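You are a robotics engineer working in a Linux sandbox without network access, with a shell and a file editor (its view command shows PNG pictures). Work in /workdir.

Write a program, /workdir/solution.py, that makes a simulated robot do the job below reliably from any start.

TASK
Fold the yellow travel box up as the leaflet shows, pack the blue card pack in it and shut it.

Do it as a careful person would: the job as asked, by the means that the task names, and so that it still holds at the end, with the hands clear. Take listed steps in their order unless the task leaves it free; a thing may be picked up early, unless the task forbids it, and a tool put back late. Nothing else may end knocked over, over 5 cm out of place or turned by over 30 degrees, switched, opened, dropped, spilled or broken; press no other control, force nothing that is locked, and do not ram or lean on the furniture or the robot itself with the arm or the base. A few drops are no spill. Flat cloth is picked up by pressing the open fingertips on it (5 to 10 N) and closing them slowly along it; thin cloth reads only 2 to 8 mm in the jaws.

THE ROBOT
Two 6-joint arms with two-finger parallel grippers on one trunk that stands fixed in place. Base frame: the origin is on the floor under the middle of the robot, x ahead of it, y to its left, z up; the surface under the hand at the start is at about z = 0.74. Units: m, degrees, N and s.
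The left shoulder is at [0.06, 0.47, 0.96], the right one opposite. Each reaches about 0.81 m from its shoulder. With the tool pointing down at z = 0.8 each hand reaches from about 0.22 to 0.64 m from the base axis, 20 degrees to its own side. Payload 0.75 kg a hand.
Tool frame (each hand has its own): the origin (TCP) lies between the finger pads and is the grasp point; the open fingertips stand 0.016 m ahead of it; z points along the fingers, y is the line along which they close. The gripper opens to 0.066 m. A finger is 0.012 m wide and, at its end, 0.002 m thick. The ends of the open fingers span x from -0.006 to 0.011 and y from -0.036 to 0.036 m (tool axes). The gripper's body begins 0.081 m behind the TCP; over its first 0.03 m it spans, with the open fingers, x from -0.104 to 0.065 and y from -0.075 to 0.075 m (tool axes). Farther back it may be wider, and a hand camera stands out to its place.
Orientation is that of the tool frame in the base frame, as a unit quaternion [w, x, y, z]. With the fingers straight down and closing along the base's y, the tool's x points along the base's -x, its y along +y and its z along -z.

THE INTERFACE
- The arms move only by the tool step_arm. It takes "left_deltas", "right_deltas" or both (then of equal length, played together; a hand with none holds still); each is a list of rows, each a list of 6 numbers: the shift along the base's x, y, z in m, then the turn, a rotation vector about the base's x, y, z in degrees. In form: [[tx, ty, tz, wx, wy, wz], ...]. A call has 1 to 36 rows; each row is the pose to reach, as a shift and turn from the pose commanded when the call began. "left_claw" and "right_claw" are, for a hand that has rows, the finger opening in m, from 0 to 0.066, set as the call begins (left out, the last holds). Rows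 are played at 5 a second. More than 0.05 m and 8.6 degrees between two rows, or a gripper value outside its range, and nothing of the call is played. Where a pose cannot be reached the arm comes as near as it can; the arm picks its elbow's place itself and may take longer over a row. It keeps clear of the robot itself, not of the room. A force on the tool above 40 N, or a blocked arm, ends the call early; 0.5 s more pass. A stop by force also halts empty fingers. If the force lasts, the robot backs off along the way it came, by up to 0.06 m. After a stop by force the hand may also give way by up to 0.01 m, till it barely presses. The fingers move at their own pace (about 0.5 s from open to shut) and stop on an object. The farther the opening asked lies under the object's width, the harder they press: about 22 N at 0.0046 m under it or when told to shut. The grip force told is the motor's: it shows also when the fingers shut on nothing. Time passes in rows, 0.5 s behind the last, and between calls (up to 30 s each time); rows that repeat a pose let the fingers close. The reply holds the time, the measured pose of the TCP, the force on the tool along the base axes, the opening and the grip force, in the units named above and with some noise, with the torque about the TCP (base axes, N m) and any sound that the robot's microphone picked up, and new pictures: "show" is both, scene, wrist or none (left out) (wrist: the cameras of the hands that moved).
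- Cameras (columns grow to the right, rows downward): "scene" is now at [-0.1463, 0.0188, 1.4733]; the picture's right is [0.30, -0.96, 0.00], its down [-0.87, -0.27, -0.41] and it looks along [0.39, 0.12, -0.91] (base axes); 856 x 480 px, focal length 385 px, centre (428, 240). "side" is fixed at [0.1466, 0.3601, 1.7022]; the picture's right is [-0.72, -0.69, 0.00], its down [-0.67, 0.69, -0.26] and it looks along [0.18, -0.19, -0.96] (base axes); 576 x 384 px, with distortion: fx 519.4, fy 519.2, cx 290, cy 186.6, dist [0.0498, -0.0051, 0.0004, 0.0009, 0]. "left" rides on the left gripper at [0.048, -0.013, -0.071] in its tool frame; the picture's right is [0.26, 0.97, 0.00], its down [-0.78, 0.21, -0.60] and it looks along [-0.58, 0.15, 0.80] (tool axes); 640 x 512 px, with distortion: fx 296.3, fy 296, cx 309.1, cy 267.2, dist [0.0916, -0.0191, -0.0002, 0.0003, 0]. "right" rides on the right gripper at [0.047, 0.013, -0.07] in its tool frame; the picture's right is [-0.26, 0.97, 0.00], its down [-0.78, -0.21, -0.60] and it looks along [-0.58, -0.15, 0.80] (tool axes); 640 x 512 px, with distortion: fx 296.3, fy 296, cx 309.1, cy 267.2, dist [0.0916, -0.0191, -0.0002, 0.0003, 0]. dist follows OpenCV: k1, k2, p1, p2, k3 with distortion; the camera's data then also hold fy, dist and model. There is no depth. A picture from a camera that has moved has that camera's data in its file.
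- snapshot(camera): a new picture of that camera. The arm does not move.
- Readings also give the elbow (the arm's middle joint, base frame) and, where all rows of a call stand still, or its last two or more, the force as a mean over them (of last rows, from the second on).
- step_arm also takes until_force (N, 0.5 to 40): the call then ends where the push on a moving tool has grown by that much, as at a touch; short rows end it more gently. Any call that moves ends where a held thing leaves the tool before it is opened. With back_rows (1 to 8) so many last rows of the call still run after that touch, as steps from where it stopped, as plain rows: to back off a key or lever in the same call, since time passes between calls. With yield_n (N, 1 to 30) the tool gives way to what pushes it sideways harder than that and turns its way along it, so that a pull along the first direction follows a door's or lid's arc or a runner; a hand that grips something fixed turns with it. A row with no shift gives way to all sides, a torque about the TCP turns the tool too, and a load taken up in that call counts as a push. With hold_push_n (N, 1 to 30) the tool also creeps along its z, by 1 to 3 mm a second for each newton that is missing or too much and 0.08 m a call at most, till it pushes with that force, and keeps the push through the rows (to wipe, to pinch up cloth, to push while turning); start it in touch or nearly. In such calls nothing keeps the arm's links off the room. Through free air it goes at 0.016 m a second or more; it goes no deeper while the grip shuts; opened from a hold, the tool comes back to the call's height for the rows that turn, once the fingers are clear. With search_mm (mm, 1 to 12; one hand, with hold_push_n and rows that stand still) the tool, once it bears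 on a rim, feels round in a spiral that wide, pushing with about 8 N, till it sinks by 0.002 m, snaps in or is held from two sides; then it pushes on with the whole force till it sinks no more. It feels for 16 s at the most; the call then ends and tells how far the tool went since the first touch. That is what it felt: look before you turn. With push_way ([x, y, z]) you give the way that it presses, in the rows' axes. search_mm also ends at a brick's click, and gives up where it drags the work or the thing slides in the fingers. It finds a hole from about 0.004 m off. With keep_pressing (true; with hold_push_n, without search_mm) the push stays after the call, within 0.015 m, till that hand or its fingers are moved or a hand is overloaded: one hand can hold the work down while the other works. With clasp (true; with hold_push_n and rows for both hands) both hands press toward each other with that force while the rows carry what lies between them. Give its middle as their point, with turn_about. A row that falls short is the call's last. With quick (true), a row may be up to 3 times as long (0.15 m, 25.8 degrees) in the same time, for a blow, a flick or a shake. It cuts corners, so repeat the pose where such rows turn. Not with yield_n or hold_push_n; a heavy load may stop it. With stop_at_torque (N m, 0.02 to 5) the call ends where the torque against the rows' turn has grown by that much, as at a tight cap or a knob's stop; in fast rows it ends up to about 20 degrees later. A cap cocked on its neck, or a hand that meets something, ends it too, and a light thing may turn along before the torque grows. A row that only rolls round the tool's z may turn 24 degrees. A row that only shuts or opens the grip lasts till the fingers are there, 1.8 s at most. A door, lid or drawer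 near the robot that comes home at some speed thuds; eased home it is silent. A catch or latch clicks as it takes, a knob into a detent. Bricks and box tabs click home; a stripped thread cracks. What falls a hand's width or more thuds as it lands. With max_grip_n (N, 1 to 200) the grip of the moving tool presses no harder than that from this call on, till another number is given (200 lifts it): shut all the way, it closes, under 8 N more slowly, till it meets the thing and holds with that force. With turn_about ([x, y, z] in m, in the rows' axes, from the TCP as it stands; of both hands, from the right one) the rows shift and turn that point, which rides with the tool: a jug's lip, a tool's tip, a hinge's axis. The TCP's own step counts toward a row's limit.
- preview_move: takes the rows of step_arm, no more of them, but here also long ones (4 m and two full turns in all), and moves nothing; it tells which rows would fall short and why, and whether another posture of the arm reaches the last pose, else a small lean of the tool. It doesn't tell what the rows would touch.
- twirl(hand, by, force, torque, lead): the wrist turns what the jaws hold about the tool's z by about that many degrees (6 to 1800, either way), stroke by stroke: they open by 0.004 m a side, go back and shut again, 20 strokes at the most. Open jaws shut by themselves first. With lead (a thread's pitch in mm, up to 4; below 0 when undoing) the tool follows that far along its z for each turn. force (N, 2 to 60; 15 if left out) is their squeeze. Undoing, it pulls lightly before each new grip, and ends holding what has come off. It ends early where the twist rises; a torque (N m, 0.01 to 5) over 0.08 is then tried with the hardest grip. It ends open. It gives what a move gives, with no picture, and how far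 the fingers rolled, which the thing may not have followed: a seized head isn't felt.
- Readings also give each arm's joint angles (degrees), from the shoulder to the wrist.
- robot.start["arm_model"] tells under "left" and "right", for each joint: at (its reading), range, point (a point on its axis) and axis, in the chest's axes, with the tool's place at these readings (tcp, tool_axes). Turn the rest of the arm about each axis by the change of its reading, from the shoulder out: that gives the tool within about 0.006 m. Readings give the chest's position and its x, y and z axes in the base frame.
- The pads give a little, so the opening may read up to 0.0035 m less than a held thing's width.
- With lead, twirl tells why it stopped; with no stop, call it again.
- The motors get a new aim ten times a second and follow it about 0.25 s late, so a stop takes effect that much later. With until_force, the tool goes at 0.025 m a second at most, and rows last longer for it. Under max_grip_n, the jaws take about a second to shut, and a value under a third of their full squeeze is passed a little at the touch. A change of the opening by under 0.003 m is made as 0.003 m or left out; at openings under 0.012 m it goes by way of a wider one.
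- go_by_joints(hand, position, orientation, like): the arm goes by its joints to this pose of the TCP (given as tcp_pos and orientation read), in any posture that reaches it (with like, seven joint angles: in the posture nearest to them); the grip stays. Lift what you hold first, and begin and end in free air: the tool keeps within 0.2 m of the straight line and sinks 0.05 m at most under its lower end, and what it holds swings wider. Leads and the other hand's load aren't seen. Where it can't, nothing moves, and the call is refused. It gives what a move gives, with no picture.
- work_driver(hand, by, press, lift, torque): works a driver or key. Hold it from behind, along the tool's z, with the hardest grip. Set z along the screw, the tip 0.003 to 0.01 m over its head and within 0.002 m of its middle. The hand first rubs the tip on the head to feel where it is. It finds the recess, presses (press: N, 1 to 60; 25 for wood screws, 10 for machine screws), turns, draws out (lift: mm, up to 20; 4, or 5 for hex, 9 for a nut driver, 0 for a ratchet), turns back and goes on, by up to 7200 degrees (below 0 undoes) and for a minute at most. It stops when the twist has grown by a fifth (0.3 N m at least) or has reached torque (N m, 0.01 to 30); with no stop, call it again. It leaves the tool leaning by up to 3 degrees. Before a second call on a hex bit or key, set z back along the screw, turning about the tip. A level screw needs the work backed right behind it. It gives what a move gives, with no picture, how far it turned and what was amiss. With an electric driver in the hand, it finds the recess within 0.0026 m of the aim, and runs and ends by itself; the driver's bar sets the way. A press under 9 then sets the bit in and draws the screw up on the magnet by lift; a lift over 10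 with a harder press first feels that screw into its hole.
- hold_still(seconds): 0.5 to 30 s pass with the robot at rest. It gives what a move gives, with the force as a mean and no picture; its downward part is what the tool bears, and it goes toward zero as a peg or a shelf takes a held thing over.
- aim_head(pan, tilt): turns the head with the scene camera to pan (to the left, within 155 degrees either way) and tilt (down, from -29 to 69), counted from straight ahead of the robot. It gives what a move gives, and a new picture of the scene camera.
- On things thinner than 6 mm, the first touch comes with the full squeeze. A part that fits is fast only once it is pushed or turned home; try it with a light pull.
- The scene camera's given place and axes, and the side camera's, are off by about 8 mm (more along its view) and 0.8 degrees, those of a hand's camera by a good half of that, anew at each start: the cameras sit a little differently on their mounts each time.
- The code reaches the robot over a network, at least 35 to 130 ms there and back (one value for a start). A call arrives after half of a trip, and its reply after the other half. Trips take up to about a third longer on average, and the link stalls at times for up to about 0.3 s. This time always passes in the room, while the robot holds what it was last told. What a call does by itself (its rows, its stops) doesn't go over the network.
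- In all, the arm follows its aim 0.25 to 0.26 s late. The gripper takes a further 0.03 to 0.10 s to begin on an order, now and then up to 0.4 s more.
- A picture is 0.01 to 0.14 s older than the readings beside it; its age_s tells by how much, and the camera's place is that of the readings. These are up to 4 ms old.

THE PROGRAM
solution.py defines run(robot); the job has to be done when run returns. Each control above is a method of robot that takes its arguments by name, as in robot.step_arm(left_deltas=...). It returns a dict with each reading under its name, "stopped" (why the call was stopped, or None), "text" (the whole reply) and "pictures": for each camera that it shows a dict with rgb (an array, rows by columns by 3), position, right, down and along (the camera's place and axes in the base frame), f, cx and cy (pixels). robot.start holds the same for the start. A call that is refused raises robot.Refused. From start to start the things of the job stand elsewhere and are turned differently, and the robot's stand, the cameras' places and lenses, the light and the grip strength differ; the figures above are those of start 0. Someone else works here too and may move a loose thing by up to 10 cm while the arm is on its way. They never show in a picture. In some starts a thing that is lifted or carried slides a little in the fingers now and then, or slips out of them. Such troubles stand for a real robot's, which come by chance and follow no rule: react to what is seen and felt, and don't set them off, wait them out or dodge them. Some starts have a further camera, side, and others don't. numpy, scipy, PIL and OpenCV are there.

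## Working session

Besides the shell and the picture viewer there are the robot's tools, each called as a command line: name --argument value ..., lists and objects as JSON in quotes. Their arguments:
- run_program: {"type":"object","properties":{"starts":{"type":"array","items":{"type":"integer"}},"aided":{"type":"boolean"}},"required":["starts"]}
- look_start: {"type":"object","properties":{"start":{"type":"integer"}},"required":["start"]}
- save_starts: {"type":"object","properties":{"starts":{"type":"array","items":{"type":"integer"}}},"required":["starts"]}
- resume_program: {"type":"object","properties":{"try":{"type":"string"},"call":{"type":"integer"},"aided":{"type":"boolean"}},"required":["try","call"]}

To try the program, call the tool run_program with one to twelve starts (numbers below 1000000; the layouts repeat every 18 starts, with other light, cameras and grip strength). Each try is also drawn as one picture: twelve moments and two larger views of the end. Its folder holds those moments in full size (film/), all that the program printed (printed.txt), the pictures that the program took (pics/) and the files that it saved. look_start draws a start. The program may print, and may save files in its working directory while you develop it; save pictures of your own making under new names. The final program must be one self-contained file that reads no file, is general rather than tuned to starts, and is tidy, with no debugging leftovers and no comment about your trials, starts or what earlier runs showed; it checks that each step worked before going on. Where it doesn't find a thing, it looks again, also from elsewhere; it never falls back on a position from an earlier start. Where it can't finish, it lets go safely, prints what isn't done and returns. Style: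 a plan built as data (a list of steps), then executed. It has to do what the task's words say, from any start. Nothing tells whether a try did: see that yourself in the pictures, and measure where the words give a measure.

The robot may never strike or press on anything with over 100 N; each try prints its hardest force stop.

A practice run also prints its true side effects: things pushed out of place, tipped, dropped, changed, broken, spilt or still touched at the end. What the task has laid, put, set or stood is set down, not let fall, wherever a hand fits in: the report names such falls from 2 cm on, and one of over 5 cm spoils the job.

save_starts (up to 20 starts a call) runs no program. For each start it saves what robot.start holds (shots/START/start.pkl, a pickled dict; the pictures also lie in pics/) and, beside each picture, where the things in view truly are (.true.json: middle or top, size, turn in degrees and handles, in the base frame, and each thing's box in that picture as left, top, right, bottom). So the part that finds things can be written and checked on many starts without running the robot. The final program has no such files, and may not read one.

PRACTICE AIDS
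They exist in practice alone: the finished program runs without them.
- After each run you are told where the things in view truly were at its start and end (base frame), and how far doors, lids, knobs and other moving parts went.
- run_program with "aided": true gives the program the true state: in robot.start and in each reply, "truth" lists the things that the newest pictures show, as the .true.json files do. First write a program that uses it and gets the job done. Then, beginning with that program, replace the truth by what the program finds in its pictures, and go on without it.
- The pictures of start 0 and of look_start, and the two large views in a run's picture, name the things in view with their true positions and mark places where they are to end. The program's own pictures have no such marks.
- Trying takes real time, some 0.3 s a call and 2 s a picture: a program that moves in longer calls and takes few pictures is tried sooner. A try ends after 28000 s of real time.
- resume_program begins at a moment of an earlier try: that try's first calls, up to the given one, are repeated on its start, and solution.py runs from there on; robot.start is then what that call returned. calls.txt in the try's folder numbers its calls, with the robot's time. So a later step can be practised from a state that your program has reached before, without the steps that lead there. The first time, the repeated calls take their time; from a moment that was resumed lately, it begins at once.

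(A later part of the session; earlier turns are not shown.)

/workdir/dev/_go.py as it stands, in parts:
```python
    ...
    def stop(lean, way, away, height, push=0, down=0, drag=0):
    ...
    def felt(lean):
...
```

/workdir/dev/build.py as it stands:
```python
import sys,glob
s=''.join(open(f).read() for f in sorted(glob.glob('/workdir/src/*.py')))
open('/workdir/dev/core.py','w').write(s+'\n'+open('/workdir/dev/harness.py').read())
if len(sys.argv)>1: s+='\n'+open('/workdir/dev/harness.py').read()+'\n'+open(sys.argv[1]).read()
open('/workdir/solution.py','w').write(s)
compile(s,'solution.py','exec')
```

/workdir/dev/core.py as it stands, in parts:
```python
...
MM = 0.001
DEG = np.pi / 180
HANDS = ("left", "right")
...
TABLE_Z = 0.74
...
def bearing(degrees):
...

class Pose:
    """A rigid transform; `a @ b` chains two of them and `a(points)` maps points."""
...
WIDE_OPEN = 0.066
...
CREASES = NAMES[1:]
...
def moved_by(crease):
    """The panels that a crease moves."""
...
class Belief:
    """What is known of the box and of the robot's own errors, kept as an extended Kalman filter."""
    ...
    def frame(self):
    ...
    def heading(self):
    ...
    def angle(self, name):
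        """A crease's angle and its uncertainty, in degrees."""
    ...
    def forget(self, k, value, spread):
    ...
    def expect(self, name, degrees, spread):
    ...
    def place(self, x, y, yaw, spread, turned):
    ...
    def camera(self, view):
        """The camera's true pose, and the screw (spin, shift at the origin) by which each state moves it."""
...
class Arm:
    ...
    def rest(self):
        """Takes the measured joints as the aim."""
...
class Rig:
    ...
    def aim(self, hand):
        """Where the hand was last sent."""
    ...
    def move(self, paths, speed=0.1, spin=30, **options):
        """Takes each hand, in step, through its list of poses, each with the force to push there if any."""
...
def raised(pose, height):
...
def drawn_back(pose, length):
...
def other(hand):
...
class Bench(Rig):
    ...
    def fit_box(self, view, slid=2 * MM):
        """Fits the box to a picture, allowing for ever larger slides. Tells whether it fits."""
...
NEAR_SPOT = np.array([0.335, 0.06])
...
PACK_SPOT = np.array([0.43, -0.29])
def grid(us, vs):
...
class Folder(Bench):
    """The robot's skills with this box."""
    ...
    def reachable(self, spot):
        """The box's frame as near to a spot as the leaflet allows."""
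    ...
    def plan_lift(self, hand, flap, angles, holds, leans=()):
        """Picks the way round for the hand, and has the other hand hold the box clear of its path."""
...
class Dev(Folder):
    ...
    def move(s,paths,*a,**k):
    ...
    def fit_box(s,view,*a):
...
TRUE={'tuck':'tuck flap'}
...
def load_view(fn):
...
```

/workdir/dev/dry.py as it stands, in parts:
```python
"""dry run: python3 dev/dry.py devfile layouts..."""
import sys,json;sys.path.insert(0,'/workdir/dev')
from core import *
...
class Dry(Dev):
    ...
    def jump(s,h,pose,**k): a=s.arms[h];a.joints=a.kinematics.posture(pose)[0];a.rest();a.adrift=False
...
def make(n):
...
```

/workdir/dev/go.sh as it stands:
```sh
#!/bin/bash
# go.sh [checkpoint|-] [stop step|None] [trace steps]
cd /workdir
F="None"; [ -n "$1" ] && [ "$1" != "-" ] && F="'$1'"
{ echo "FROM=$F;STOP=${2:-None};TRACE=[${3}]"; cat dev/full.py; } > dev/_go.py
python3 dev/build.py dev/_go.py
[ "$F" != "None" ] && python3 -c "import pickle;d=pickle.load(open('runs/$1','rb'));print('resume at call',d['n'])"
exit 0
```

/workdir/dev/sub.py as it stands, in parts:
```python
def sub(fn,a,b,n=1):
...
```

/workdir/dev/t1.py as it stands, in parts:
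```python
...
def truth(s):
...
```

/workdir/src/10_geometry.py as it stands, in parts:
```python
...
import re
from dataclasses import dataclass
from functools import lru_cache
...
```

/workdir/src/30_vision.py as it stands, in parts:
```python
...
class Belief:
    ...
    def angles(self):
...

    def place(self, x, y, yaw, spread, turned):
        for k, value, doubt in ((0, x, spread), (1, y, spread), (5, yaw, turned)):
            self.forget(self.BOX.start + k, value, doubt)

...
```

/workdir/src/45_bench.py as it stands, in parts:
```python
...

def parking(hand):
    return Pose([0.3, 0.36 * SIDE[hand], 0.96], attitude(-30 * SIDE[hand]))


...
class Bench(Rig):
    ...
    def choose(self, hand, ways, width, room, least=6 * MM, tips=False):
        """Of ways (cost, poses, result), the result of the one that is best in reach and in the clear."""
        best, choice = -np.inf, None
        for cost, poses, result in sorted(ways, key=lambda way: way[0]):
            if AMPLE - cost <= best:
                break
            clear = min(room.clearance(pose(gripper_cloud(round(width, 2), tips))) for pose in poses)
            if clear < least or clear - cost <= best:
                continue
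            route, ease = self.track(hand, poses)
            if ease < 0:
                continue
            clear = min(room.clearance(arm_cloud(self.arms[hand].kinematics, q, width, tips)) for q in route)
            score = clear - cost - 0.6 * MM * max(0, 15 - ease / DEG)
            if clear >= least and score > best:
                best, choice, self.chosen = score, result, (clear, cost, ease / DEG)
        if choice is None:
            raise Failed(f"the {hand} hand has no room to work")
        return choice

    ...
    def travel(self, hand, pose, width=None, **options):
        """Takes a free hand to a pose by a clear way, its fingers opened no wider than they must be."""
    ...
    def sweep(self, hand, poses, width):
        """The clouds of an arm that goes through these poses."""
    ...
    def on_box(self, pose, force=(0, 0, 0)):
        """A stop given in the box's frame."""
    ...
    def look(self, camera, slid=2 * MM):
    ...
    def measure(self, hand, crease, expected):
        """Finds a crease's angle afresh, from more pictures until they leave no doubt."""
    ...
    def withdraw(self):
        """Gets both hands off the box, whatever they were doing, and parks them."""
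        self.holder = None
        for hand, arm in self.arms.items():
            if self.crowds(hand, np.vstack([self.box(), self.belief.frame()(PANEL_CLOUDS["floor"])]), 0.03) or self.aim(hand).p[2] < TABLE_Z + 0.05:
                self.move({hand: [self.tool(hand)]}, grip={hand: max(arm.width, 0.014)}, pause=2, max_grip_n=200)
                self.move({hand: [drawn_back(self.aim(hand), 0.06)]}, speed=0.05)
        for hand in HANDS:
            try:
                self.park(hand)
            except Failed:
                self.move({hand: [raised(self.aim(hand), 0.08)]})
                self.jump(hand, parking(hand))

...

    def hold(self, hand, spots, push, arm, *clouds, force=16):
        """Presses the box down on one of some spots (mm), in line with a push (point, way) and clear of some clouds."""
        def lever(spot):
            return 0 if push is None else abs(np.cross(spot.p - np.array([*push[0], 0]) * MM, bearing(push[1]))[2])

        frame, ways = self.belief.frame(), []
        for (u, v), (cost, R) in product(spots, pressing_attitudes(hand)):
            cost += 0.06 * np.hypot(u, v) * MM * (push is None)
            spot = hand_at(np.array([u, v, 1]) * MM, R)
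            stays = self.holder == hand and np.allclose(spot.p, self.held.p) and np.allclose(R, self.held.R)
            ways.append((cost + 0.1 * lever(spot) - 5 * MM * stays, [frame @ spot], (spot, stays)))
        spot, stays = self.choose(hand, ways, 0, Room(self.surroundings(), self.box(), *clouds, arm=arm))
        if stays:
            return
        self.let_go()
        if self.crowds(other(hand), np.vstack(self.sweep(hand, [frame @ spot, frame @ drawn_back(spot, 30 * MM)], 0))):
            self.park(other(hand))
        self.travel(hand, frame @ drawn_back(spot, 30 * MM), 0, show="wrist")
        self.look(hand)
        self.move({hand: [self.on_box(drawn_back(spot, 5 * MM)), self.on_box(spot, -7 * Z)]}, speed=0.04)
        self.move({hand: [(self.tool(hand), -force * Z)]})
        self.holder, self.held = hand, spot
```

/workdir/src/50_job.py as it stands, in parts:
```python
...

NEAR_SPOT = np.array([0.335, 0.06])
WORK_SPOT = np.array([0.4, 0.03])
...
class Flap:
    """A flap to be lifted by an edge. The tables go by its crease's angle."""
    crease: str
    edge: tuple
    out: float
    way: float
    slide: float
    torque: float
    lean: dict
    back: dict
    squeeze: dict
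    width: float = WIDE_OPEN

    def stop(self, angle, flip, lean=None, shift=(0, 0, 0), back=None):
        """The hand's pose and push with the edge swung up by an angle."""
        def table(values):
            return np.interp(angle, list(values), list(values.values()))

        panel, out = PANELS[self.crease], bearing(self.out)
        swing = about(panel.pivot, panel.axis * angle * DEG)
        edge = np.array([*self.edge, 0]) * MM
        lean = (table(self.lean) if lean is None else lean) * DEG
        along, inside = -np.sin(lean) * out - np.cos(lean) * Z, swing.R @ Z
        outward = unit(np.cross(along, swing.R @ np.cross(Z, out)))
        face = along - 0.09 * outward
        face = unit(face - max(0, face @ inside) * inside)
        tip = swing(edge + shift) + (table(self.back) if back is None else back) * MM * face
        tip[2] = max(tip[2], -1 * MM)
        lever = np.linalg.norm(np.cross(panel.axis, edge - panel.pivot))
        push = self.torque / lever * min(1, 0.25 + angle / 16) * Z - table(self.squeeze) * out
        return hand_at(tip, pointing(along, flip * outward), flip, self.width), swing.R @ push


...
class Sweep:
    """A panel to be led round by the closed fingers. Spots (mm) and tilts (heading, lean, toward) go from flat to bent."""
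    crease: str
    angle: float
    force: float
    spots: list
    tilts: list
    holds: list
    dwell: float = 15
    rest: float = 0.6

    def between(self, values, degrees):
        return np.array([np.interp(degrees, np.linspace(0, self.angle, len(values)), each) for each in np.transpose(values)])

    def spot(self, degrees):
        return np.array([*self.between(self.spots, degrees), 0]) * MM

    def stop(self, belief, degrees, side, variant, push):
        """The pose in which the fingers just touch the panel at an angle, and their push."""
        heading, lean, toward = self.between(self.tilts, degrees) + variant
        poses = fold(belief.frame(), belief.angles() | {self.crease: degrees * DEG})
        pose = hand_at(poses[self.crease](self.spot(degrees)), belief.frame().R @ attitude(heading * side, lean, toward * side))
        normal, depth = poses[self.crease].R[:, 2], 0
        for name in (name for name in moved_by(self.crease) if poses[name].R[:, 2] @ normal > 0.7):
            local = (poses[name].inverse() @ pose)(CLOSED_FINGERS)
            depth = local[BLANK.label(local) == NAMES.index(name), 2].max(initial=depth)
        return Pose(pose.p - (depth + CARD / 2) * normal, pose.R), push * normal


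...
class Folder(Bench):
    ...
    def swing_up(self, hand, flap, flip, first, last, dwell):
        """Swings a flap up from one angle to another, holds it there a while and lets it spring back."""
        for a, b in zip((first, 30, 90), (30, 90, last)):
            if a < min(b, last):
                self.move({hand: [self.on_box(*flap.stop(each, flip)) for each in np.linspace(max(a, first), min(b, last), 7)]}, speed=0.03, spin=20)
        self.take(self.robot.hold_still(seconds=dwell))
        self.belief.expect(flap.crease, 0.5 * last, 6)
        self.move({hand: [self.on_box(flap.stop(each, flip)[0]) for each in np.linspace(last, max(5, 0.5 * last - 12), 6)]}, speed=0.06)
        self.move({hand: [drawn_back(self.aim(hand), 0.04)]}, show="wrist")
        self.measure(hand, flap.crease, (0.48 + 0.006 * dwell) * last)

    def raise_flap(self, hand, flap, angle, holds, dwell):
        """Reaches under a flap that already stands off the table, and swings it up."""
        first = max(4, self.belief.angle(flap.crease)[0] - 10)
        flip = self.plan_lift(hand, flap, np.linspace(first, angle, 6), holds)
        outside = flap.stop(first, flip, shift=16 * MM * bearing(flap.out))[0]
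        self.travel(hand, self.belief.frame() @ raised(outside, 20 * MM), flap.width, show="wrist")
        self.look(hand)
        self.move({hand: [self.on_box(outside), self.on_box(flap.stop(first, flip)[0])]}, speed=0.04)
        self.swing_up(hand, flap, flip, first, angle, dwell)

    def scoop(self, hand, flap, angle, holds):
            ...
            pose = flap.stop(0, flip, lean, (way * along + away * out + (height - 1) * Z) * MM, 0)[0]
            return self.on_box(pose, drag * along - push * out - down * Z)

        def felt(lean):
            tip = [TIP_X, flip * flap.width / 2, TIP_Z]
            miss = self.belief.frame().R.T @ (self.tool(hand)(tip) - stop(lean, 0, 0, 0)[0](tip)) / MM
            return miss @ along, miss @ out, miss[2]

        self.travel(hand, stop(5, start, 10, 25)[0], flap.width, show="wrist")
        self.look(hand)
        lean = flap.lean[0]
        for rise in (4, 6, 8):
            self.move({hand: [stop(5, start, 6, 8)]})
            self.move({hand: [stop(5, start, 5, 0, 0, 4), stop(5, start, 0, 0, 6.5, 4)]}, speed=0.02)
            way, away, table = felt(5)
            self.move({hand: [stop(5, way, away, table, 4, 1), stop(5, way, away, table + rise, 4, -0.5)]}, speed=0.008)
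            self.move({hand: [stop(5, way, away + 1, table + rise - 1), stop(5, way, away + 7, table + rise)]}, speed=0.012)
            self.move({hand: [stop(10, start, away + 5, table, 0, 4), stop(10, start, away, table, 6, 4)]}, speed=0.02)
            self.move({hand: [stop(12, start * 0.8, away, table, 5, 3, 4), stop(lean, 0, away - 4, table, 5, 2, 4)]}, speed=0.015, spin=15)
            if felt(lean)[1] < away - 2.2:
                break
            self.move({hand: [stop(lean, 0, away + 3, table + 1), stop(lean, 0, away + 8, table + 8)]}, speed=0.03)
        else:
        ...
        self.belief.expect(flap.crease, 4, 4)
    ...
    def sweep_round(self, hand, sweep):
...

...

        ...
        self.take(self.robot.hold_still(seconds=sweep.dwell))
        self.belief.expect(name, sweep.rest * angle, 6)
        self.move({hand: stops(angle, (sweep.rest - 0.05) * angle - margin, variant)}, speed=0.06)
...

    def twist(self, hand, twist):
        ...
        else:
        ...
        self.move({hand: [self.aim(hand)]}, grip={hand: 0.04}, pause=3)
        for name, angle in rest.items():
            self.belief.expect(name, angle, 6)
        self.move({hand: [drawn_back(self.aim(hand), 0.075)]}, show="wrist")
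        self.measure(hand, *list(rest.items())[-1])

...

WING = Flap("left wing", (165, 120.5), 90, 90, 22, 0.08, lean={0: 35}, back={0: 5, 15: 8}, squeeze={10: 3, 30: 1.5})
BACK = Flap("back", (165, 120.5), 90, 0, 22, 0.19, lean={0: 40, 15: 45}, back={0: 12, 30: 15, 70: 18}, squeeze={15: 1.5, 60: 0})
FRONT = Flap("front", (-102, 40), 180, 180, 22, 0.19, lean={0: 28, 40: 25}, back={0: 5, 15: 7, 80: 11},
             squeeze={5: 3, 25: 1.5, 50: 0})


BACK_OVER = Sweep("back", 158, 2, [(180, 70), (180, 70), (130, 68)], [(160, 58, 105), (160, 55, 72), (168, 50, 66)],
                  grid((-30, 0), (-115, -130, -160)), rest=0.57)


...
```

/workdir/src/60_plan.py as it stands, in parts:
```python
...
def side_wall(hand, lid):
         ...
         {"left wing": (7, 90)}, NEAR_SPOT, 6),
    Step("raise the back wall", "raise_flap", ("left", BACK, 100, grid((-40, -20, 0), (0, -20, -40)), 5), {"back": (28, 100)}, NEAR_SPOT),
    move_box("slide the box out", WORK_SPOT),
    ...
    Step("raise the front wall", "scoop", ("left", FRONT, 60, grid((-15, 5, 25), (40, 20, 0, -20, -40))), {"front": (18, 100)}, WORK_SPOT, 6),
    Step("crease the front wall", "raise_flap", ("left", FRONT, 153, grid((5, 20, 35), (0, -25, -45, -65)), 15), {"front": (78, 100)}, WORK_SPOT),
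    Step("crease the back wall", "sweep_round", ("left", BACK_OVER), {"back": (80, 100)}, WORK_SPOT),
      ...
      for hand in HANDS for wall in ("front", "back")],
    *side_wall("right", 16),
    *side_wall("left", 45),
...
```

```bash
cd /workdir && cat dev/sub.py && cat > /tmp/e.py <<'EOF'
import sys;sys.path.insert(0,'/workdir/dev');from sub import *
f='src/50_job.py'
sub(f,'''    squeeze: dict
    width: float = WIDE_OPEN
''','''    squeeze: dict
    rub: tuple = (4, 4)
    depth: float = 16
    width: float = WIDE_OPEN
''')
sub(f,"min(1, 0.25 + angle / 16) * Z","np.clip(0.25 + angle / 16, 0, 1) * Z")
sub(f,"[drawn_back(self.aim(hand), 0.04)]}, show=\"wrist\")\n        self.measure(hand, flap.crease","[drawn_back(self.aim(hand), (flap.depth + 24) * MM)]}, show=\"wrist\")\n        self.measure(hand, flap.crease")
sub(f,"first = max(4, self.belief.angle(flap.crease)[0] - 10)","first = self.belief.angle(flap.crease)[0] - 10")
sub(f,"shift=16 * MM * bearing(flap.out))[0]","shift=flap.depth * MM * bearing(flap.out))[0]")
between(f,'''        self.travel(hand, stop(5, start, 10, 25)[0]''','''            self.move({hand: [stop(10, start, away + 5''','''        def braced(push):
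            return self.aim(other(hand)), self.on_box(Pose(), max(0, push - 5) * out - HOLDING * Z)[1]

        self.travel(hand, stop(4, start, 10, 25)[0], flap.width, show="wrist")
        self.look(hand)
        lean, (rise, force) = flap.lean[0], flap.rub
        for push in force + np.arange(3):
            self.move({hand: [stop(4, start, 6, 8)]})
            self.move({hand: [stop(4, start, 5, 0, 0, 4), stop(4, start, 0, 0, 6, 4), stop(4, start, 0, 0, max(6, push), 3)],
                       other(hand): [braced(0), braced(0), braced(push)]}, speed=0.02)
            way, away, table = felt(4)
            self.move({hand: [stop(4, way, away - height ** 2 / 80, table + height, push - height / 6) for height in np.linspace(0, rise, 4)]}, speed=0.01)
            self.move({hand: [stop(4, way, away + 1, table + rise - 1), stop(4, way, away + 7, table + rise)], other(hand): [braced(0)]}, speed=0.012)
''')
sub(f,"self.move({hand: [stop(12, start * 0.8, away, table, 5, 3, 4), stop(lean, 0, away - 4, table, 5, 2, 4)]}","self.move({hand: [stop(12, start * 0.8, away, table, 5, 3, 3), stop(lean, 0, away - 4, table, 5, 2, 3)]}")
sub(f,'''squeeze={10: 3, 30: 1.5})
BACK = Flap("back", (165, 120.5), 90, 0, 22, 0.19, lean={0: 40, 15: 45}, back={0: 12, 30: 15, 70: 18}, squeeze={15: 1.5, 60: 0})''','''squeeze={10: 3, 30: 1.5}, rub=(13, 9))
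BACK = Flap("back", (165, 82.8), 90, 0, 22, 0.19, lean={0: 52}, back={0: -22, 10: -6, 25: 10, 45: 18}, squeeze={15: 1.5, 60: 0.5}, depth=45)''')
sub(f,"NEAR_SPOT = np","HOLDING = 16\nNEAR_SPOT = np")
sub(f,"HOLDING = 16\n","")
f='src/45_bench.py'
sub(f,"*clouds, force=16):","*clouds):")
sub(f,"-force * Z)]})","-HOLDING * Z)]})")
sub(f,"def parking(hand):","HOLDING = 16\n\n\ndef parking(hand):")
EOF
python3 /tmp/e.py && dev/go.sh 057_start8/ck_04.pkl 6 5 && CK=1 V=1 python3 dev/dry.py dev/_go.py 8 2>&1 | tail -20
```

```text
def sub(fn,a,b,n=1):
    fn='/workdir/'+fn;s=open(fn).read();assert a in s,(fn,a);open(fn,'w').write(s.replace(a,b,n))
def between(fn,a,b,new):
    fn='/workdir/'+fn;s=open(fn).read();i=s.index(a);j=s.index(b,i+1) if b else len(s);open(fn,'w').write(s[:i]+new+s[j:])
resume at call 30
== layout 8
# 4 tip a wing up as a handle
  chose left clear 25 cost 0.0 ease 20 [1]
  chose right clear 25 cost 3.9 ease 12 tip [155. -50.   1.] lean 32 to -135 cube -135 
# 5 raise the back wall
  chose left clear 12 cost 0.0 ease 23 [1]
  chose right clear 22 cost 5.2 ease 22 tip [-20. -20.   1.] lean 32 to -160 cube 132 
   calls 25 robot time 64 cpu 7
```

resume_program --try "057_start8" --call 30 --aided true

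```text
start 8: the program ran to its end; ended at 158 s after 37 calls; force stops 0; side effects: travel box is still touched; picture: runs/065_start8/film.png
truly, at the start (base frame, m): yellow travel box middle [0.328, 0.211, 0.741], turned -54.0 degrees; blue card pack middle [0.323, -0.13, 0.752], turned -105.0 degrees; yellow travel box inside top [0.331, 0.213, 0.742], turned -54.0 degrees; yellow travel box right front ear middle [0.332, 0.074, 0.741], turned to -0.0 degrees (shut 90.0, open 0.0); yellow travel box right wall top middle [0.411, 0.098, 0.741], turned to 0.0 degrees (shut 90.0, open 0.0); yellow travel box right inner wall middle [0.426, 0.078, 0.741], turned to 0.0 degrees (shut 90.0, open 0.0); yellow travel box right outer wall middle [0.396, 0.119, 0.741], turned to 0.0 degrees (shut 90.0, open 0.0); yellow travel box front wall middle [0.264, 0.164, 0.741], turned to 0.0 degrees (shut 90.0, open 0.0); yellow travel box left back ear middle [0.324, 0.348, 0.741], turned to 0.0 degrees (shut 90.0, open 0.0); yellow travel box left outer wall middle [0.26, 0.303, 0.741], turned to -0.0 degrees (shut 90.0, open 0.0); yellow travel box left wall top middle [0.245, 0.324, 0.741], turned to 0.0 degrees (shut 90.0, open 0.0); yellow travel box left inner wall middle [0.23, 0.345, 0.741], turned to 0.0 degrees (shut 90.0, open 0.0); yellow travel box back wall middle [0.392, 0.258, 0.741], turned to -0.0 degrees (shut 90.0, open 0.0); yellow travel box left lid wing middle [0.399, 0.386, 0.741], turned to 0.0 degrees (shut 90.0, open 0.0); yellow travel box right back ear middle [0.458, 0.167, 0.741], turned to 0.0 degrees (shut 90.0, open 0.0); yellow travel box left front ear middle [0.199, 0.256, 0.741], turned to -0.0 degrees (shut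 90.0, open 0.0)
truly, at the end (base frame, m): yellow travel box middle [0.337, 0.07, 0.741], turned -86.0 degrees; blue card pack middle [0.423, -0.286, 0.752], turned -105.0 degrees; yellow travel box inside top [0.341, 0.07, 0.742], turned -86.0 degrees; yellow travel box left lid wing middle [0.447, 0.176, 0.826], turned to 17.8 degrees (shut 90.0, open 0.0); yellow travel box front wall middle [0.258, 0.064, 0.741], turned to 0.4 degrees (shut 90.0, open 0.0); yellow travel box right outer wall middle [0.345, -0.045, 0.741], turned to 0.1 degrees (shut 90.0, open 0.0); yellow travel box right front ear middle [0.267, -0.048, 0.741], turned to 0.0 degrees (shut 90.0, open 0.0); yellow travel box back wall middle [0.408, 0.074, 0.759], turned to 51.0 degrees (shut 90.0, open 0.0); yellow travel box right wall top middle [0.347, -0.07, 0.741], turned to -0.0 degrees (shut 90.0, open 0.0); yellow travel box tuck flap middle [0.503, 0.081, 0.88], turned to 0.1 degrees (shut 90.0, open 0.0); yellow travel box right back ear middle [0.415, -0.038, 0.758], turned to 0.2 degrees (shut 90.0, open 0.0); yellow travel box left back ear middle [0.399, 0.187, 0.758], turned to 0.3 degrees (shut 90.0, open 0.0); yellow travel box lid middle [0.456, 0.078, 0.821], turned to 0.9 degrees (shut 90.0, open 0.0); yellow travel box right inner wall middle [0.349, -0.096, 0.741], turned to 0.0 degrees (shut 90.0, open 0.0); yellow travel box left outer wall middle [0.329, 0.184, 0.741], turned to 0.0 degrees (shut 90.0, open 0.0); yellow travel box left front ear middle [0.252, 0.177, 0.741], turned to 0.1 degrees (shut 90.0, open 0.0)
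truly, parts that move: yellow travel box right front ear turns from 90 (shut) to 0 (open) degrees: -0 at the start, -0 to -0 on the way, 0 at the end; yellow travel box right wall top turns from 90 (shut) to 0 (open) degrees: 0 at the start, 0 to 0 on the way, -0 at the end; yellow travel box right inner wall turns from 90 (shut) to 0 (open) degrees: 0 at the start, 0 to 0 on the way, 0 at the end; yellow travel box right outer wall turns from 90 (shut) to 0 (open) degrees: 0 at the start, 0 to 0.1 on the way, 0.1 at the end; yellow travel box front wall turns from 90 (shut) to 0 (open) degrees: 0 at the start, 0 to 0.4 on the way, 0.4 at the end; yellow travel box left back ear turns from 90 (shut) to 0 (open) degrees: 0 at the start, 0 to 0.3 on the way, 0.3 at the end; yellow travel box left outer wall turns from 90 (shut) to 0 (open) degrees: -0 at the start, -0 to -0 on the way, 0 at the end; yellow travel box left wall top turns from 90 (shut) to 0 (open) degrees: 0 at the start, 0 to 0.6 on the way, 0.6 at the end
   c46 left wing: exp 15 got 14 true 18 (calls 0 left lead 25)
#4 c30 tip a wing up as a handl x1: box 336 68 4 lw=18
[0] c47 r: tip [147. -58.  26.] f [ 3.  5. -2.] w0 box 336 68 4 t0 lt=1 lw=18
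[1] c50 r: tip [-26. -17.   2.] f [-3. -5. 10.] w0 box 338 70 4 t0 
[2] c52 r: tip [-26. -16.   2.] f [ 3.  6. 13.] w0 box 338 71 4 t0 
[3] c55 l: tip [181. 119.   1.] f [-6. 10. 10.] w66 box 338 70 4 t0 
[4] c57 l: tip [146.  75.  48.] f [ 4.  0. -3.] w66 box 338 70 4 t0 back=27 lw=27 lid=9
[5] c59 l: tip [21. 70. 95.] f [ 3. -2. -1.] w66 box 337 70 4 t0 back=88 lw=18 lid=8
[6] c61 l: tip [-26.  79.  82.] f [ 4. -1. -1.] w66 box 337 70 4 t0 back=98 lid=7
[7] c64 l: tip [135.  72.  57.] f [-4.  0.  2.] w66 box 337 70 4 t0 back=51 lid=1
   c66 back: exp 51 got 52 true 51 (calls 0 left lead 227)
#5 c46 raise the back wall x1: box 337 70 4 back=51 lw=18
END box [0.337, 0.07, 0.741] 4 t0 back=51 lw=18 lid=1
```

```bash
cd /workdir && cat runs/065*/printed.txt | cut -c1-200
```

```text
   c46 left wing: exp 15 got 14 true 18 (calls 0 left lead 25)
#4 c30 tip a wing up as a handl x1: box 336 68 4 lw=18
[0] c47 r: tip [147. -58.  26.] f [ 3.  5. -2.] w0 box 336 68 4 t0 lt=1 lw=18
[1] c50 r: tip [-26. -17.   2.] f [-3. -5. 10.] w0 box 338 70 4 t0 
[2] c52 r: tip [-26. -16.   2.] f [ 3.  6. 13.] w0 box 338 71 4 t0 
[3] c55 l: tip [181. 119.   1.] f [-6. 10. 10.] w66 box 338 70 4 t0 
[4] c57 l: tip [146.  75.  48.] f [ 4.  0. -3.] w66 box 338 70 4 t0 back=27 lw=27 lid=9
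[5] c59 l: tip [21. 70. 95.] f [ 3. -2. -1.] w66 box 337 70 4 t0 back=88 lw=18 lid=8
[6] c61 l: tip [-26.  79.  82.] f [ 4. -1. -1.] w66 box 337 70 4 t0 back=98 lid=7
[7] c64 l: tip [135.  72.  57.] f [-4.  0.  2.] w66 box 337 70 4 t0 back=51 lid=1
   c66 back: exp 51 got 52 true 51 (calls 0 left lead 227)
#5 c46 raise the back wall x1: box 337 70 4 back=51 lw=18
END box [0.337, 0.07, 0.741] 4 t0 back=51 lw=18 lid=1
```

```bash
cd /workdir && cat dev/dry.py; python3 - <<'EOF'
import json,glob
for s in range(18):
    d=json.load(open(glob.glob(f'/workdir/shots/{s}/pics/*scene.true.json')[0]))
    T=d if isinstance(d,list) else d.get('things',d)
    print(s,[(t['name'],t.get('centre'),t.get('size'),t.get('yaw')) for t in T if 'box ' not in t['name'] and 'travel' not in t['name']])
EOF
```

```text
"""dry run: python3 dev/dry.py devfile layouts..."""
import sys,json;sys.path.insert(0,'/workdir/dev')
from core import *
import core
class DryRobot:
    dry=1;n=0;truth={};rows=0;Refused=ZeroDivisionError
    def hold_still(s,seconds): s.rows+=5*seconds;return {}
class Dry(Dev):
    def follow(s,rows,grip=None,pause=0,**o):
        for h,w in (grip or {}).items(): s.arms[h].width=w
        n=len(next(iter(rows.values())));s.robot.rows+=n+pause+3;s.robot.n+=1;worst=1
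        for k in range(n):
            for h,p in rows.items():
                a=s.arms[h];old=a.kinematics.pose(a.aim);a.aim=a.joints=p[k][0]-s.belief.x[Belief.OFFSETS[h]];a.push=p[k][1];g=old.gap(a.kinematics.pose(a.aim))
                if g[0]>.046 or g[1]>10*DEG: print('   BIG ROW',g)
                if a.aim[4]<8*DEG: s.warn(f'{h} wrist straight')
            if k%2==0 or k==n-1:
                for h in rows:
                    b=s.body(h);c=cKDTree(s.body(other(h))).query(b,distance_upper_bound=.03)[0].min()
                    if c<.012: s.warn(f'hands {c*1e3:.0f}')
                    c=cKDTree(ROBOT_PLATE).query(b,distance_upper_bound=.03)[0].min()
                    if c<.012: s.warn(f'plate {h} {c*1e3:.0f}')
        s.reply={}
    warned=None
    def warn(s,t):
        k=(s.robot.n,t.split()[0])
        if k!=s.warned: print('   WARN call',s.robot.n,t)
        s.warned=k
    def jump(s,h,pose,**k): a=s.arms[h];a.joints=a.kinematics.posture(pose)[0];a.rest();a.adrift=False
    def take(s,r): pass
    def picture(s,c): return None
    def look(s,*a,**k): pass
    def fit_box(s,*a,**k): return True
    def measure(s,hand,crease,expected): s.belief.expect(crease,{'front':88,'back':min(expected,89)}.get(crease,expected) if expected>70 else expected,1)
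    def truths(s): pass
    def locate_pack(s,c):
        p=s.aim('right').p
        if np.linalg.norm(p[:2]-PACK_SPOT)<.02: s.pack=Pose([*PACK_SPOT,TABLE_Z],s.pack.R)
        if s.belief.angle('left top')[0]>80 and np.linalg.norm(p[:2]-s.belief.frame().p[:2])<.07: s.pack=s.belief.frame()
        return True
    def carry(s,h,*a): s.arms[h].width=.053;super().carry(h,*a)
    def seat_wall(s,h): super().seat_wall(h);s.clicks=2
    def recover(s,c): raise KeyError
    def survey(s):
        for h in HANDS: s.jump(h,parking(h))
        s.belief.fit=lambda *a:None;s.calibrate_roughly()
def make(n):
    st=pickle.load(open(f'/workdir/shots/{n}/start.pkl','rb'));r=DryRobot();r.start=st;g=r.rig=Dry(r);b=g.belief
    d=json.load(open(f'/workdir/shots/{n}/pics/000_scene.true.json'));d=d if isinstance(d,list) else d['things'];T={t['name']:t for t in d}
    t=T['yellow travel box'];b.place(*t['centre'][:2],(t['yaw']+90)*DEG,.001,.01);t=T['blue card pack'];g.pack=Pose([*t['centre'][:2],TABLE_Z],turn((t['yaw']+90)*DEG*Z))
    g.leaflet=FL(b,Rig.view(g,'scene',st));g.reply={}
    return r
FL=find_leaflet
if __name__=='__main__':
    ns=dict(core.__dict__);exec(open(sys.argv[1]).read(),ns)
    for n in sys.argv[2:]:
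        r=make(int(n));t=time.time();print('== layout',n)
        r.rig.verbose=bool(os.environ.get('V'))
        try: ns['run'](r)
        except (Failed,KeyError) as e:
            import traceback;print('   FAILED',e,[f.name for f in traceback.extract_tb(e.__traceback__)][1:])
        print('   calls',r.n,'robot time %.0f cpu %.0f'%(r.rows/5,time.time()-t))
0 [('blue card pack', [0.315, -0.048, 0.752], [0.054, 0.074, 0.024], -65.0)]
1 [('blue card pack', [0.366, -0.159, 0.752], [0.054, 0.074, 0.024], -93.0)]
2 [('blue card pack', [0.422, -0.052, 0.752], [0.054, 0.074, 0.024], -74.0)]
3 [('blue card pack', [0.326, -0.077, 0.752], [0.054, 0.074, 0.024], -121.0)]
4 [('blue card pack', [0.384, -0.179, 0.752], [0.054, 0.074, 0.024], -95.0)]
5 [('blue card pack', [0.324, -0.128, 0.752], [0.054, 0.074, 0.024], -71.0)]
6 [('blue card pack', [0.401, -0.103, 0.752], [0.054, 0.074, 0.024], -70.0)]
7 [('blue card pack', [0.325, -0.046, 0.752], [0.054, 0.074, 0.024], -80.0)]
8 [('blue card pack', [0.323, -0.13, 0.752], [0.054, 0.074, 0.024], -105.0)]
9 [('blue card pack', [0.357, -0.223, 0.752], [0.054, 0.074, 0.024], -120.0)]
10 [('blue card pack', [0.419, -0.208, 0.752], [0.054, 0.074, 0.024], -86.0)]
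11 [('blue card pack', [0.419, -0.144, 0.752], [0.054, 0.074, 0.024], -61.0)]
12 [('blue card pack', [0.419, -0.06, 0.752], [0.054, 0.074, 0.024], -89.0)]
13 [('blue card pack', [0.396, -0.156, 0.752], [0.054, 0.074, 0.024], -81.0)]
14 [('blue card pack', [0.374, -0.108, 0.752], [0.054, 0.074, 0.024], -60.0)]
15 [('blue card pack', [0.332, -0.166, 0.752], [0.054, 0.074, 0.024], -111.0)]
16 [('blue card pack', [0.399, -0.17, 0.752], [0.054, 0.074, 0.024], -113.0)]
17 [('blue card pack', [0.376, -0.179, 0.752], [0.054, 0.074, 0.024], -62.0)]
```

```bash
cd /workdir && cat src/35_things.py | sed -n 40,70p; python3 - <<'EOF'
import sys;sys.path.insert(0,'/workdir/dev')
from dry import *
for n in range(18):
    g=make(n).rig;L=g.leaflet;k=L[:,0].argmin()
    print(n,g.belief.frame().p[:2].round(3),round(g.belief.heading()),'leaflet',len(L),L[0,:2].round(3),L[-1,:2].round(3),'reach',g.reachable(NEAR_SPOT).p[0].round(3))
EOF
```

```text
            corners = view.project(camera, Pose([*x[:2], TABLE_Z], turn(x[2] * 20 * Z))(PACK))
            outline = cv2.convexHull(np.int32(16 * (corners - pixels[0, 0]) * zoom))
            shape = cv2.fillConvexPoly(np.zeros((160, 160), np.uint8), outline, 255, cv2.LINE_AA, 4)
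            return -(shape * evidence).sum() / 255 / max(outside, 0.7 * shape.sum() / 255)

        for yaw in np.arange(-60, 91, 30) * DEG:
            first = np.array([*place[:2], yaw / 20])
            fit = minimize(misfit, first, method="Nelder-Mead", options={
                "initial_simplex": first + np.vstack([np.zeros(3), 6 * MM * np.eye(3)]), "xatol": 1e-4})
            if -fit.fun > best[0]:
                best = (-fit.fun, Pose([*fit.x[:2], TABLE_Z], turn(np.arctan(np.tan(fit.x[2] * 20)) * Z)))
    return best


def find_leaflet(belief, view):
    """Points along the foot of the white leaflet that stands beyond the blank."""
    pixels, grid, seen = table_map(view, belief.camera(view)[0], TABLE_Z, 4 * MM)
    blue, bright, yellow = (sample(image, pixels) for image in (view.blue, view.bright, view.yellow))
    table = seen & (yellow < 0.3) & (np.linalg.norm(grid - belief.frame()([0.1, 0, 0]), axis=-1) < 0.2)
    tone, light = np.median(blue[table]), np.median(bright[table])
    white = seen & (np.abs(blue - tone - 0.25) < 0.14) & (bright > 0.85 * light)
    white &= grid[..., 0] > belief.frame().p[0] + 0.15
    count, labels = cv2.connectedComponents(cv2.morphologyEx(np.uint8(white), cv2.MORPH_OPEN, np.ones((2, 2))))
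    white &= (np.bincount(labels.ravel()) > 150)[labels] & (labels > 0)
    columns = np.flatnonzero(white.any(0))
    return grid[white.argmax(0)[columns], columns]
0 [0.26 0.22] -27 leaflet 125 [0.89 0.03] [0.8  0.53] reach 0.272
1 [0.34 0.16] 6 leaflet 137 [ 0.68 -0.04] [1.  0.5] reach 0.335
2 [0.38 0.24] 32 leaflet 132 [0.97 0.05] [0.99 0.58] reach 0.335
3 [0.32 0.23] 2 leaflet 138 [0.85 0.01] [0.99 0.56] reach 0.335
4 [0.34 0.14] -25 leaflet 117 [ 0.96 -0.12] [0.89 0.37] reach 0.335
5 [0.25 0.17] -34 leaflet 131 [ 0.89 -0.03] [0.99 0.49] reach 0.26
6 [0.35 0.14] 39 leaflet 114 [ 0.82 -0.03] [0.79 0.42] reach 0.335
7 [0.23 0.18] -6 leaflet 142 [0.78 0.04] [0.99 0.61] reach 0.324
8 [0.33 0.21] 36 leaflet 119 [0.86 0.04] [0.99 0.51] reach 0.335
9 [0.28 0.01] 17 leaflet 101 [ 0.9  -0.12] [0.85 0.36] reach 0.335
10 [0.4  0.17] 14 leaflet 134 [ 0.84 -0.07] [0.99 0.46] reach 0.335
11 [0.43 0.14] 38 leaflet 107 [0.86 0.01] [0.99 0.43] reach 0.335
12 [0.37 0.25] 6 leaflet 138 [ 0.72 -0.01] [0.99 0.54] reach 0.335
13 [0.37 0.11] -19 leaflet 105 [ 0.97 -0.01] [0.94 0.41] reach 0.335
14 [0.3  0.19] 39 leaflet 103 [0.84 0.06] [0.99 0.47] reach 0.335
15 [0.3  0.08] 20 leaflet 109 [ 0.99 -0.13] [0.71 0.3 ] reach 0.335
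16 [0.33 0.12] 5 leaflet 97 [ 0.82 -0.06] [0.99 0.32] reach 0.335
17 [0.31 0.12] -24 leaflet 112 [ 0.98 -0.07] [0.79 0.37] reach 0.335
```

View /workdir/shots/5/pics/000_scene.png

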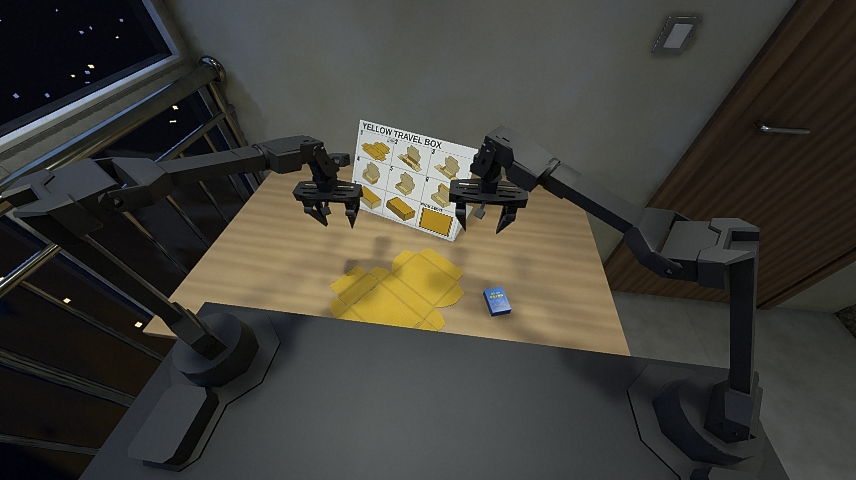

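```bash
cd /workdir && cat > /tmp/t.py <<'EOF'
import sys;sys.path.insert(0,'/workdir/dev')
from dry import *
for x in (0.25,0.265,0.29,.32):
  for ang_ in (65,80,100):
    g=make(5).rig;g.verbose=True;g.pack=Pose([*PACK_SPOT,TABLE_Z]);g.leaflet=g.leaflet+[x-.26,0,0]
    for h in HANDS: g.jump(h,parking(h))
    g.belief.place(x,.06,0,.001,.01);g.belief.expect('left wing',18,1)
    print(x,ang_)
    try: g.plan_lift('left',BACK,np.linspace(-10,ang_,6),grid((-40,-20,0,20),(0,-20,-40,-60)))
    except Failed as e: print(e)
EOF
python3 dev/build.py; python3 /tmp/t.py 2>&1 | grep -v "chose left"
```

```text
0.25 65
  chose right clear 11 cost 4.9 ease 25 tip [  0. -40.   1.] lean 15 to -55 cube 1 
   WARN call 3 plate right 11
   WARN call 4 plate right 11
0.25 80
  chose right clear 9 cost 4.2 ease 23 tip [-20. -20.   1.] lean 15 to -55 cube 1 
   WARN call 3 plate right 9
   WARN call 4 plate right 9
0.25 100
the right hand has no room to work
0.265 65
  chose right clear 19 cost 5.0 ease 26 tip [ 20. -60.   1.] lean 15 to -135 cube -135 
0.265 80
  chose right clear 12 cost 4.2 ease 22 tip [-20. -20.   1.] lean 15 to -55 cube 1 
   WARN call 3 plate right 12
   WARN call 4 plate right 12
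0.265 100
the right hand has no room to work
0.29 65
  chose right clear 25 cost 4.5 ease 25 tip [  0. -40.   1.] lean 15 to -90 cube -44 
0.29 80
  chose right clear 18 cost 5.9 ease 25 tip [-20. -60.   1.] lean 15 to -90 cube 136 
0.29 100
the right hand has no room to work
0.32 65
  chose right clear 25 cost 2.3 ease 21 tip [0. 0. 1.] lean 23 to -135 cube 178 
0.32 80
  chose right clear 25 cost 3.5 ease 17 tip [-20. -20.   1.] lean 23 to -115 cube -137 
0.32 100
  chose right clear 15 cost 4.2 ease 21 tip [  0. -20.   1.] lean 32 to -160 cube -87 
   WARN call 2 plate right 1
   WARN call 3 plate right 3
```

```bash
cd /workdir && cat > dev/replay.py <<'EOF'
"""replay.py run first last: carries the belief through saved views"""
import sys;sys.path.insert(0,'/workdir/dev')
from core import *
def replay(run,first,last,hook=None,quiet=False):
    x=None;errs=[]
    for fn in sorted(glob.glob(f'/workdir/runs/{run}/views/*.pkl')):
        n=int(os.path.basename(fn)[:3])
        if not first<=n<=last: continue
        g,v=load_view(fn);b=g.belief;sx,sP=b.x.copy(),b.P.copy();fresh=[]
        if x is not None: b.x,b.P=x,P
        for k in range(30,Belief.ANGLES.stop):
            if np.count_nonzero(sP[k])==1 and sP[k,k]>(1.9*DEG if k>32 else .005)**2:
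                b.forget(k,sx[k],np.sqrt(sP[k,k]))
                if k>=36: fresh.append(CREASES[k-36])
        if hook: hook(g,n,fresh)
        ok=Folder.fit_box(g,v);x,P=b.x,b.P
        e={c:b.angle(c)[0]-g.robot.truth[TRUE.get(c,c)]['now'] for c in CREASES if TRUE.get(c,c) in g.robot.truth};errs+=list(e.values())
        if not quiet: print(n,v.camera[0],fresh,g.seen[0],'%.2f'%g.seen[1],'' if ok else 'LOST',' '.join('%s%+.0f'%(''.join(w[0] for w in c.split()) if ' ' in c else c,d) for c,d in e.items() if abs(d)>3))
    return np.sqrt(np.mean(np.square(errs)))
def loosen(b,name,s):
    k=Belief.ANGLES.start+CREASES.index(name);b.P[k,k]+=(s*DEG)**2
if __name__=='__main__':
    def hook(g,n,fresh):
        for c in fresh:
            if c in('back','front','lid'):
                for name in moved_by(c)[1:]+(['front'] if c=='back' else []): loosen(g.belief,name,float(sys.argv[4]))
    print(replay(sys.argv[1],int(sys.argv[2]),int(sys.argv[3]),hook))
EOF
python3 dev/replay.py 057_start13 83 217 5
```

```text
83 l ['front'] 205 0.84  back+4
85 r [] 96 0.89  back+4
87 l [] 225 0.87  back+3
94 l ['front'] 272 0.90  
98 l [] 68 0.89  lw-3
99 r [] 49 0.78  lw-3
102 l [] 85 0.86  lw-3
102 r [] 51 0.70  lw-3
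103 r [] 28 0.64  lw-3
105 l [] 39 0.71  lw-3
110 l ['back'] 66 0.68  front+10 lid-6 lbe+9 lw+6 rbe+8
112 r [] 21 0.66  front+10 lid-5 lbe+9 lw+6 rbe+8
115 l [] 15 0.45  front+6 lid-5 rbe+8
120 l ['left front ear'] 76 0.62  lid-4 lbe+9 lw+6 rbe+8
121 s [] 300 0.95  lid-3 lbe+8 lw+6 rbe+8
123 l [] 198 0.69  lbe+3 lw+4 rbe+8
128 s [] 533 0.96  lbe+3 lw+4 rbe+7
129 l ['left back ear'] 63 0.97  lw+4 rbe+7
130 s [] 539 0.96  lw+4 rbe+7
131 s [] 542 0.97  lw+4 rbe+6
132 l ['left back ear'] 65 0.97  lw+4 rbe+6
133 s [] 539 0.97  lw+4 rbe+6
134 s [] 536 0.97  lw+4 rbe+6
135 l ['left back ear'] 63 0.95  lw+4 rbe+6
136 s [] 533 0.97  lw+4 rbe+6
138 r [] 43 0.61  front-3 lw+4 rbe+6
141 l [] 116 0.81  lw+3 rbe+6
146 l ['left back ear'] 87 0.67  back+7 lw+3 rbe+6
147 s [] 301 0.97  back+3 lw+3
149 l ['left back ear'] 152 0.65  lbe+8
153 l [] 35 0.73  lbe+8
155 r [] 26 0.81  lbe+8
160 r ['right front ear'] 94 0.63  lbe+8 rbe+6
161 r [] 71 0.64  lbe+8 rbe+6
166 r ['right back ear'] 115 0.80  lbe+8
167 s [] 311 0.98  lbe+8
169 r [] 229 0.80  lbe+8
172 r [] 67 0.69  lbe+8
174 l [] 95 0.59  lbe+8
179 l ['front'] 99 0.63  lbe+7
180 l [] 99 0.64  lbe+7
185 l ['front'] 97 0.63  lbe+6
188 r [] 43 0.67  lbe+6
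191 l [] 181 0.68  lbe+6
198 l ['back', 'lid'] 178 0.79  lid-5 lw+5
203 l [] 51 0.74  lid-5 lw+5
206 r [] 64 0.62  lid-5
212 r ['right outer'] 82 0.75  lid-5 rbe+3
217 r ['right outer'] 151 0.69  lid-5
2.422242285434924
```

```bash
cd /workdir && head -22 src/10_geometry.py && cat > /tmp/e.py <<'EOF'
import sys;sys.path.insert(0,'/workdir/dev');from sub import *
f='src/50_job.py'
sub(f,'''    depth: float = 16
''','''    depth: float = 16
    stirs: dict = field(default_factory=dict)
''')
sub(f,'''    rest: float = 0.6
''','''    rest: float = 0.6
    stirs: dict = field(default_factory=dict)
''')
sub(f,'''        self.belief.expect(flap.crease, 0.5 * last, 6)
        self.move({hand: [self.on_box(flap.stop(each, flip)[0]) for each in np.linspace(last, max(5, 0.5 * last - 12), 6)]}, speed=0.06)''','''        rest = 4 + (0.44 + 0.0065 * dwell) * last
        self.belief.expect_all({flap.crease: rest} | flap.stirs)
        self.move({hand: [self.on_box(flap.stop(each, flip)[0]) for each in np.linspace(last, max(5, rest - 16), 6)]}, speed=0.06)''')
sub(f,"flap.crease, (0.48 + 0.006 * dwell) * last)","flap.crease, rest)")
sub(f,"self.belief.expect(name, sweep.rest * angle, 6)","self.belief.expect_all({name: sweep.rest * angle} | sweep.stirs)")
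sub(f,'''        for name, angle in rest.items():
            self.belief.expect(name, angle, 6)
''','''        self.belief.expect_all(rest)
''')
sub(f,'''             squeeze={5: 3, 25: 1.5, 50: 0})
''','''             squeeze={5: 3, 25: 1.5, 50: 0})
FRONT_OVER = replace(FRONT, stirs={"left front ear": -5, "right front ear": -5})
''')
sub(f,'''(168, 50, 66)],
                  grid((-30, 0), (-115, -130, -160)), rest=0.57)''','''(168, 50, 66)],
                  grid((-30, 0), (-115, -130, -160)), rest=0.57,
                  stirs={"lid": 7, "front": 78, "left back ear": -9, "right back ear": -9, "left wing": 18})''')
f='src/30_vision.py'
sub(f,'''    def place(self''','''    def expect_all(self, angles):
        for name, degrees in angles.items():
            self.expect(name, degrees, 5)

    def place(self''')
f='src/10_geometry.py'
sub(f,"from dataclasses import dataclass","from contextlib import suppress\nfrom dataclasses import dataclass, field, replace")
f='src/60_plan.py'
sub(f,"(\"left\", BACK, 100, grid((-40, -20, 0), (0, -20, -40)), 5)","(\"left\", BACK, 80, grid((-40, -20, 0), (0, -20, -40, -60)), 5)")
sub(f,'("left", FRONT, 153,','("left", FRONT_OVER, 153,')
sub(f,'side_wall("right", 16)','side_wall("right", 24)')
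f='src/45_bench.py'
sub(f,"best, choice = -np.inf, None\n","best, choice, least = -np.inf, None, least * 0.6 ** self.attempt\n")
sub(f,"[frame @ spot], (spot, stays)))","[frame @ spot, frame @ drawn_back(spot, 20 * MM)], (spot, stays)))")
sub(f,"drawn_back(spot, 30 * MM)","drawn_back(spot, 20 * MM)",9)
sub(f,'''                self.move({hand: [drawn_back(self.aim(hand), 0.06)]}, speed=0.05)
''','''                for way_out in (drawn_back, raised):
                    with suppress(Failed):
                        self.move({hand: [way_out(self.aim(hand), 0.06)]}, speed=0.05)
                        break
''')
sub(f,'''                self.move({hand: [raised(self.aim(hand), 0.08)]})
''','''                with suppress(Failed):
                    self.move({hand: [raised(self.aim(hand), 0.08)]})
''')
EOF
python3 /tmp/e.py && dev/go.sh - 19 && cp dev/_go.py /tmp/go19.py && (timeout 560 python3 dev/dry.py /tmp/go19.py 0 2 4 6 8 10 12 14 16 > /tmp/d0.txt 2>&1 & timeout 560 python3 dev/dry.py /tmp/go19.py 5 7 1 3 9 11 13 15 17 > /tmp/d1.txt 2>&1; wait; cat /tmp/d0.txt /tmp/d1.txt)
```

```text
"""Folds the yellow travel box as the leaflet shows, packs the blue card pack and shuts the lid."""
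import re
from dataclasses import dataclass
from functools import lru_cache
from itertools import product

import cv2
import numpy as np
from scipy.ndimage import map_coordinates
from scipy.optimize import minimize
from scipy.spatial import ConvexHull, cKDTree
from scipy.spatial.transform import Rotation

MM = 0.001
DEG = np.pi / 180
HANDS = ("left", "right")
SIDE = {"left": 1, "right": -1}
TABLE_Z = 0.74
X, Y, Z = np.eye(3)


class Failed(Exception):
```

```bash
cd /workdir && (timeout 500 python3 -u dev/dry.py /tmp/go19.py 0 2 > /tmp/d0.txt 2>&1 & timeout 500 python3 -u dev/dry.py /tmp/go19.py 5 7 > /tmp/d1.txt 2>&1; wait; cat /tmp/d0.txt /tmp/d1.txt)
```

```text
== layout 0
   WARN call 42 plate right 12
   WARN call 43 plate right 12
   WARN call 50 plate right 12
Trying to raise the back wall clear of the leaflet: the left hand has no room to work.
   FAILED  ['run', 'achieve', 'recover']
   calls 57 robot time 144 cpu 8
== layout 2
Trying to square the blank up: the right hand has no room to work.
   FAILED  ['run', 'achieve', 'recover']
   calls 12 robot time 27 cpu 8
== layout 5
   WARN call 42 plate right 11
   WARN call 43 plate right 11
   WARN call 50 plate right 11
Trying to crease the back wall: the left hand has no room to work.
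   FAILED  ['run', 'achieve', 'recover']
   calls 98 robot time 262 cpu 34
== layout 7
Trying to crease the back wall: the left hand has no room to work.
   FAILED  ['run', 'achieve', 'recover']
   calls 83 robot time 214 cpu 29
```

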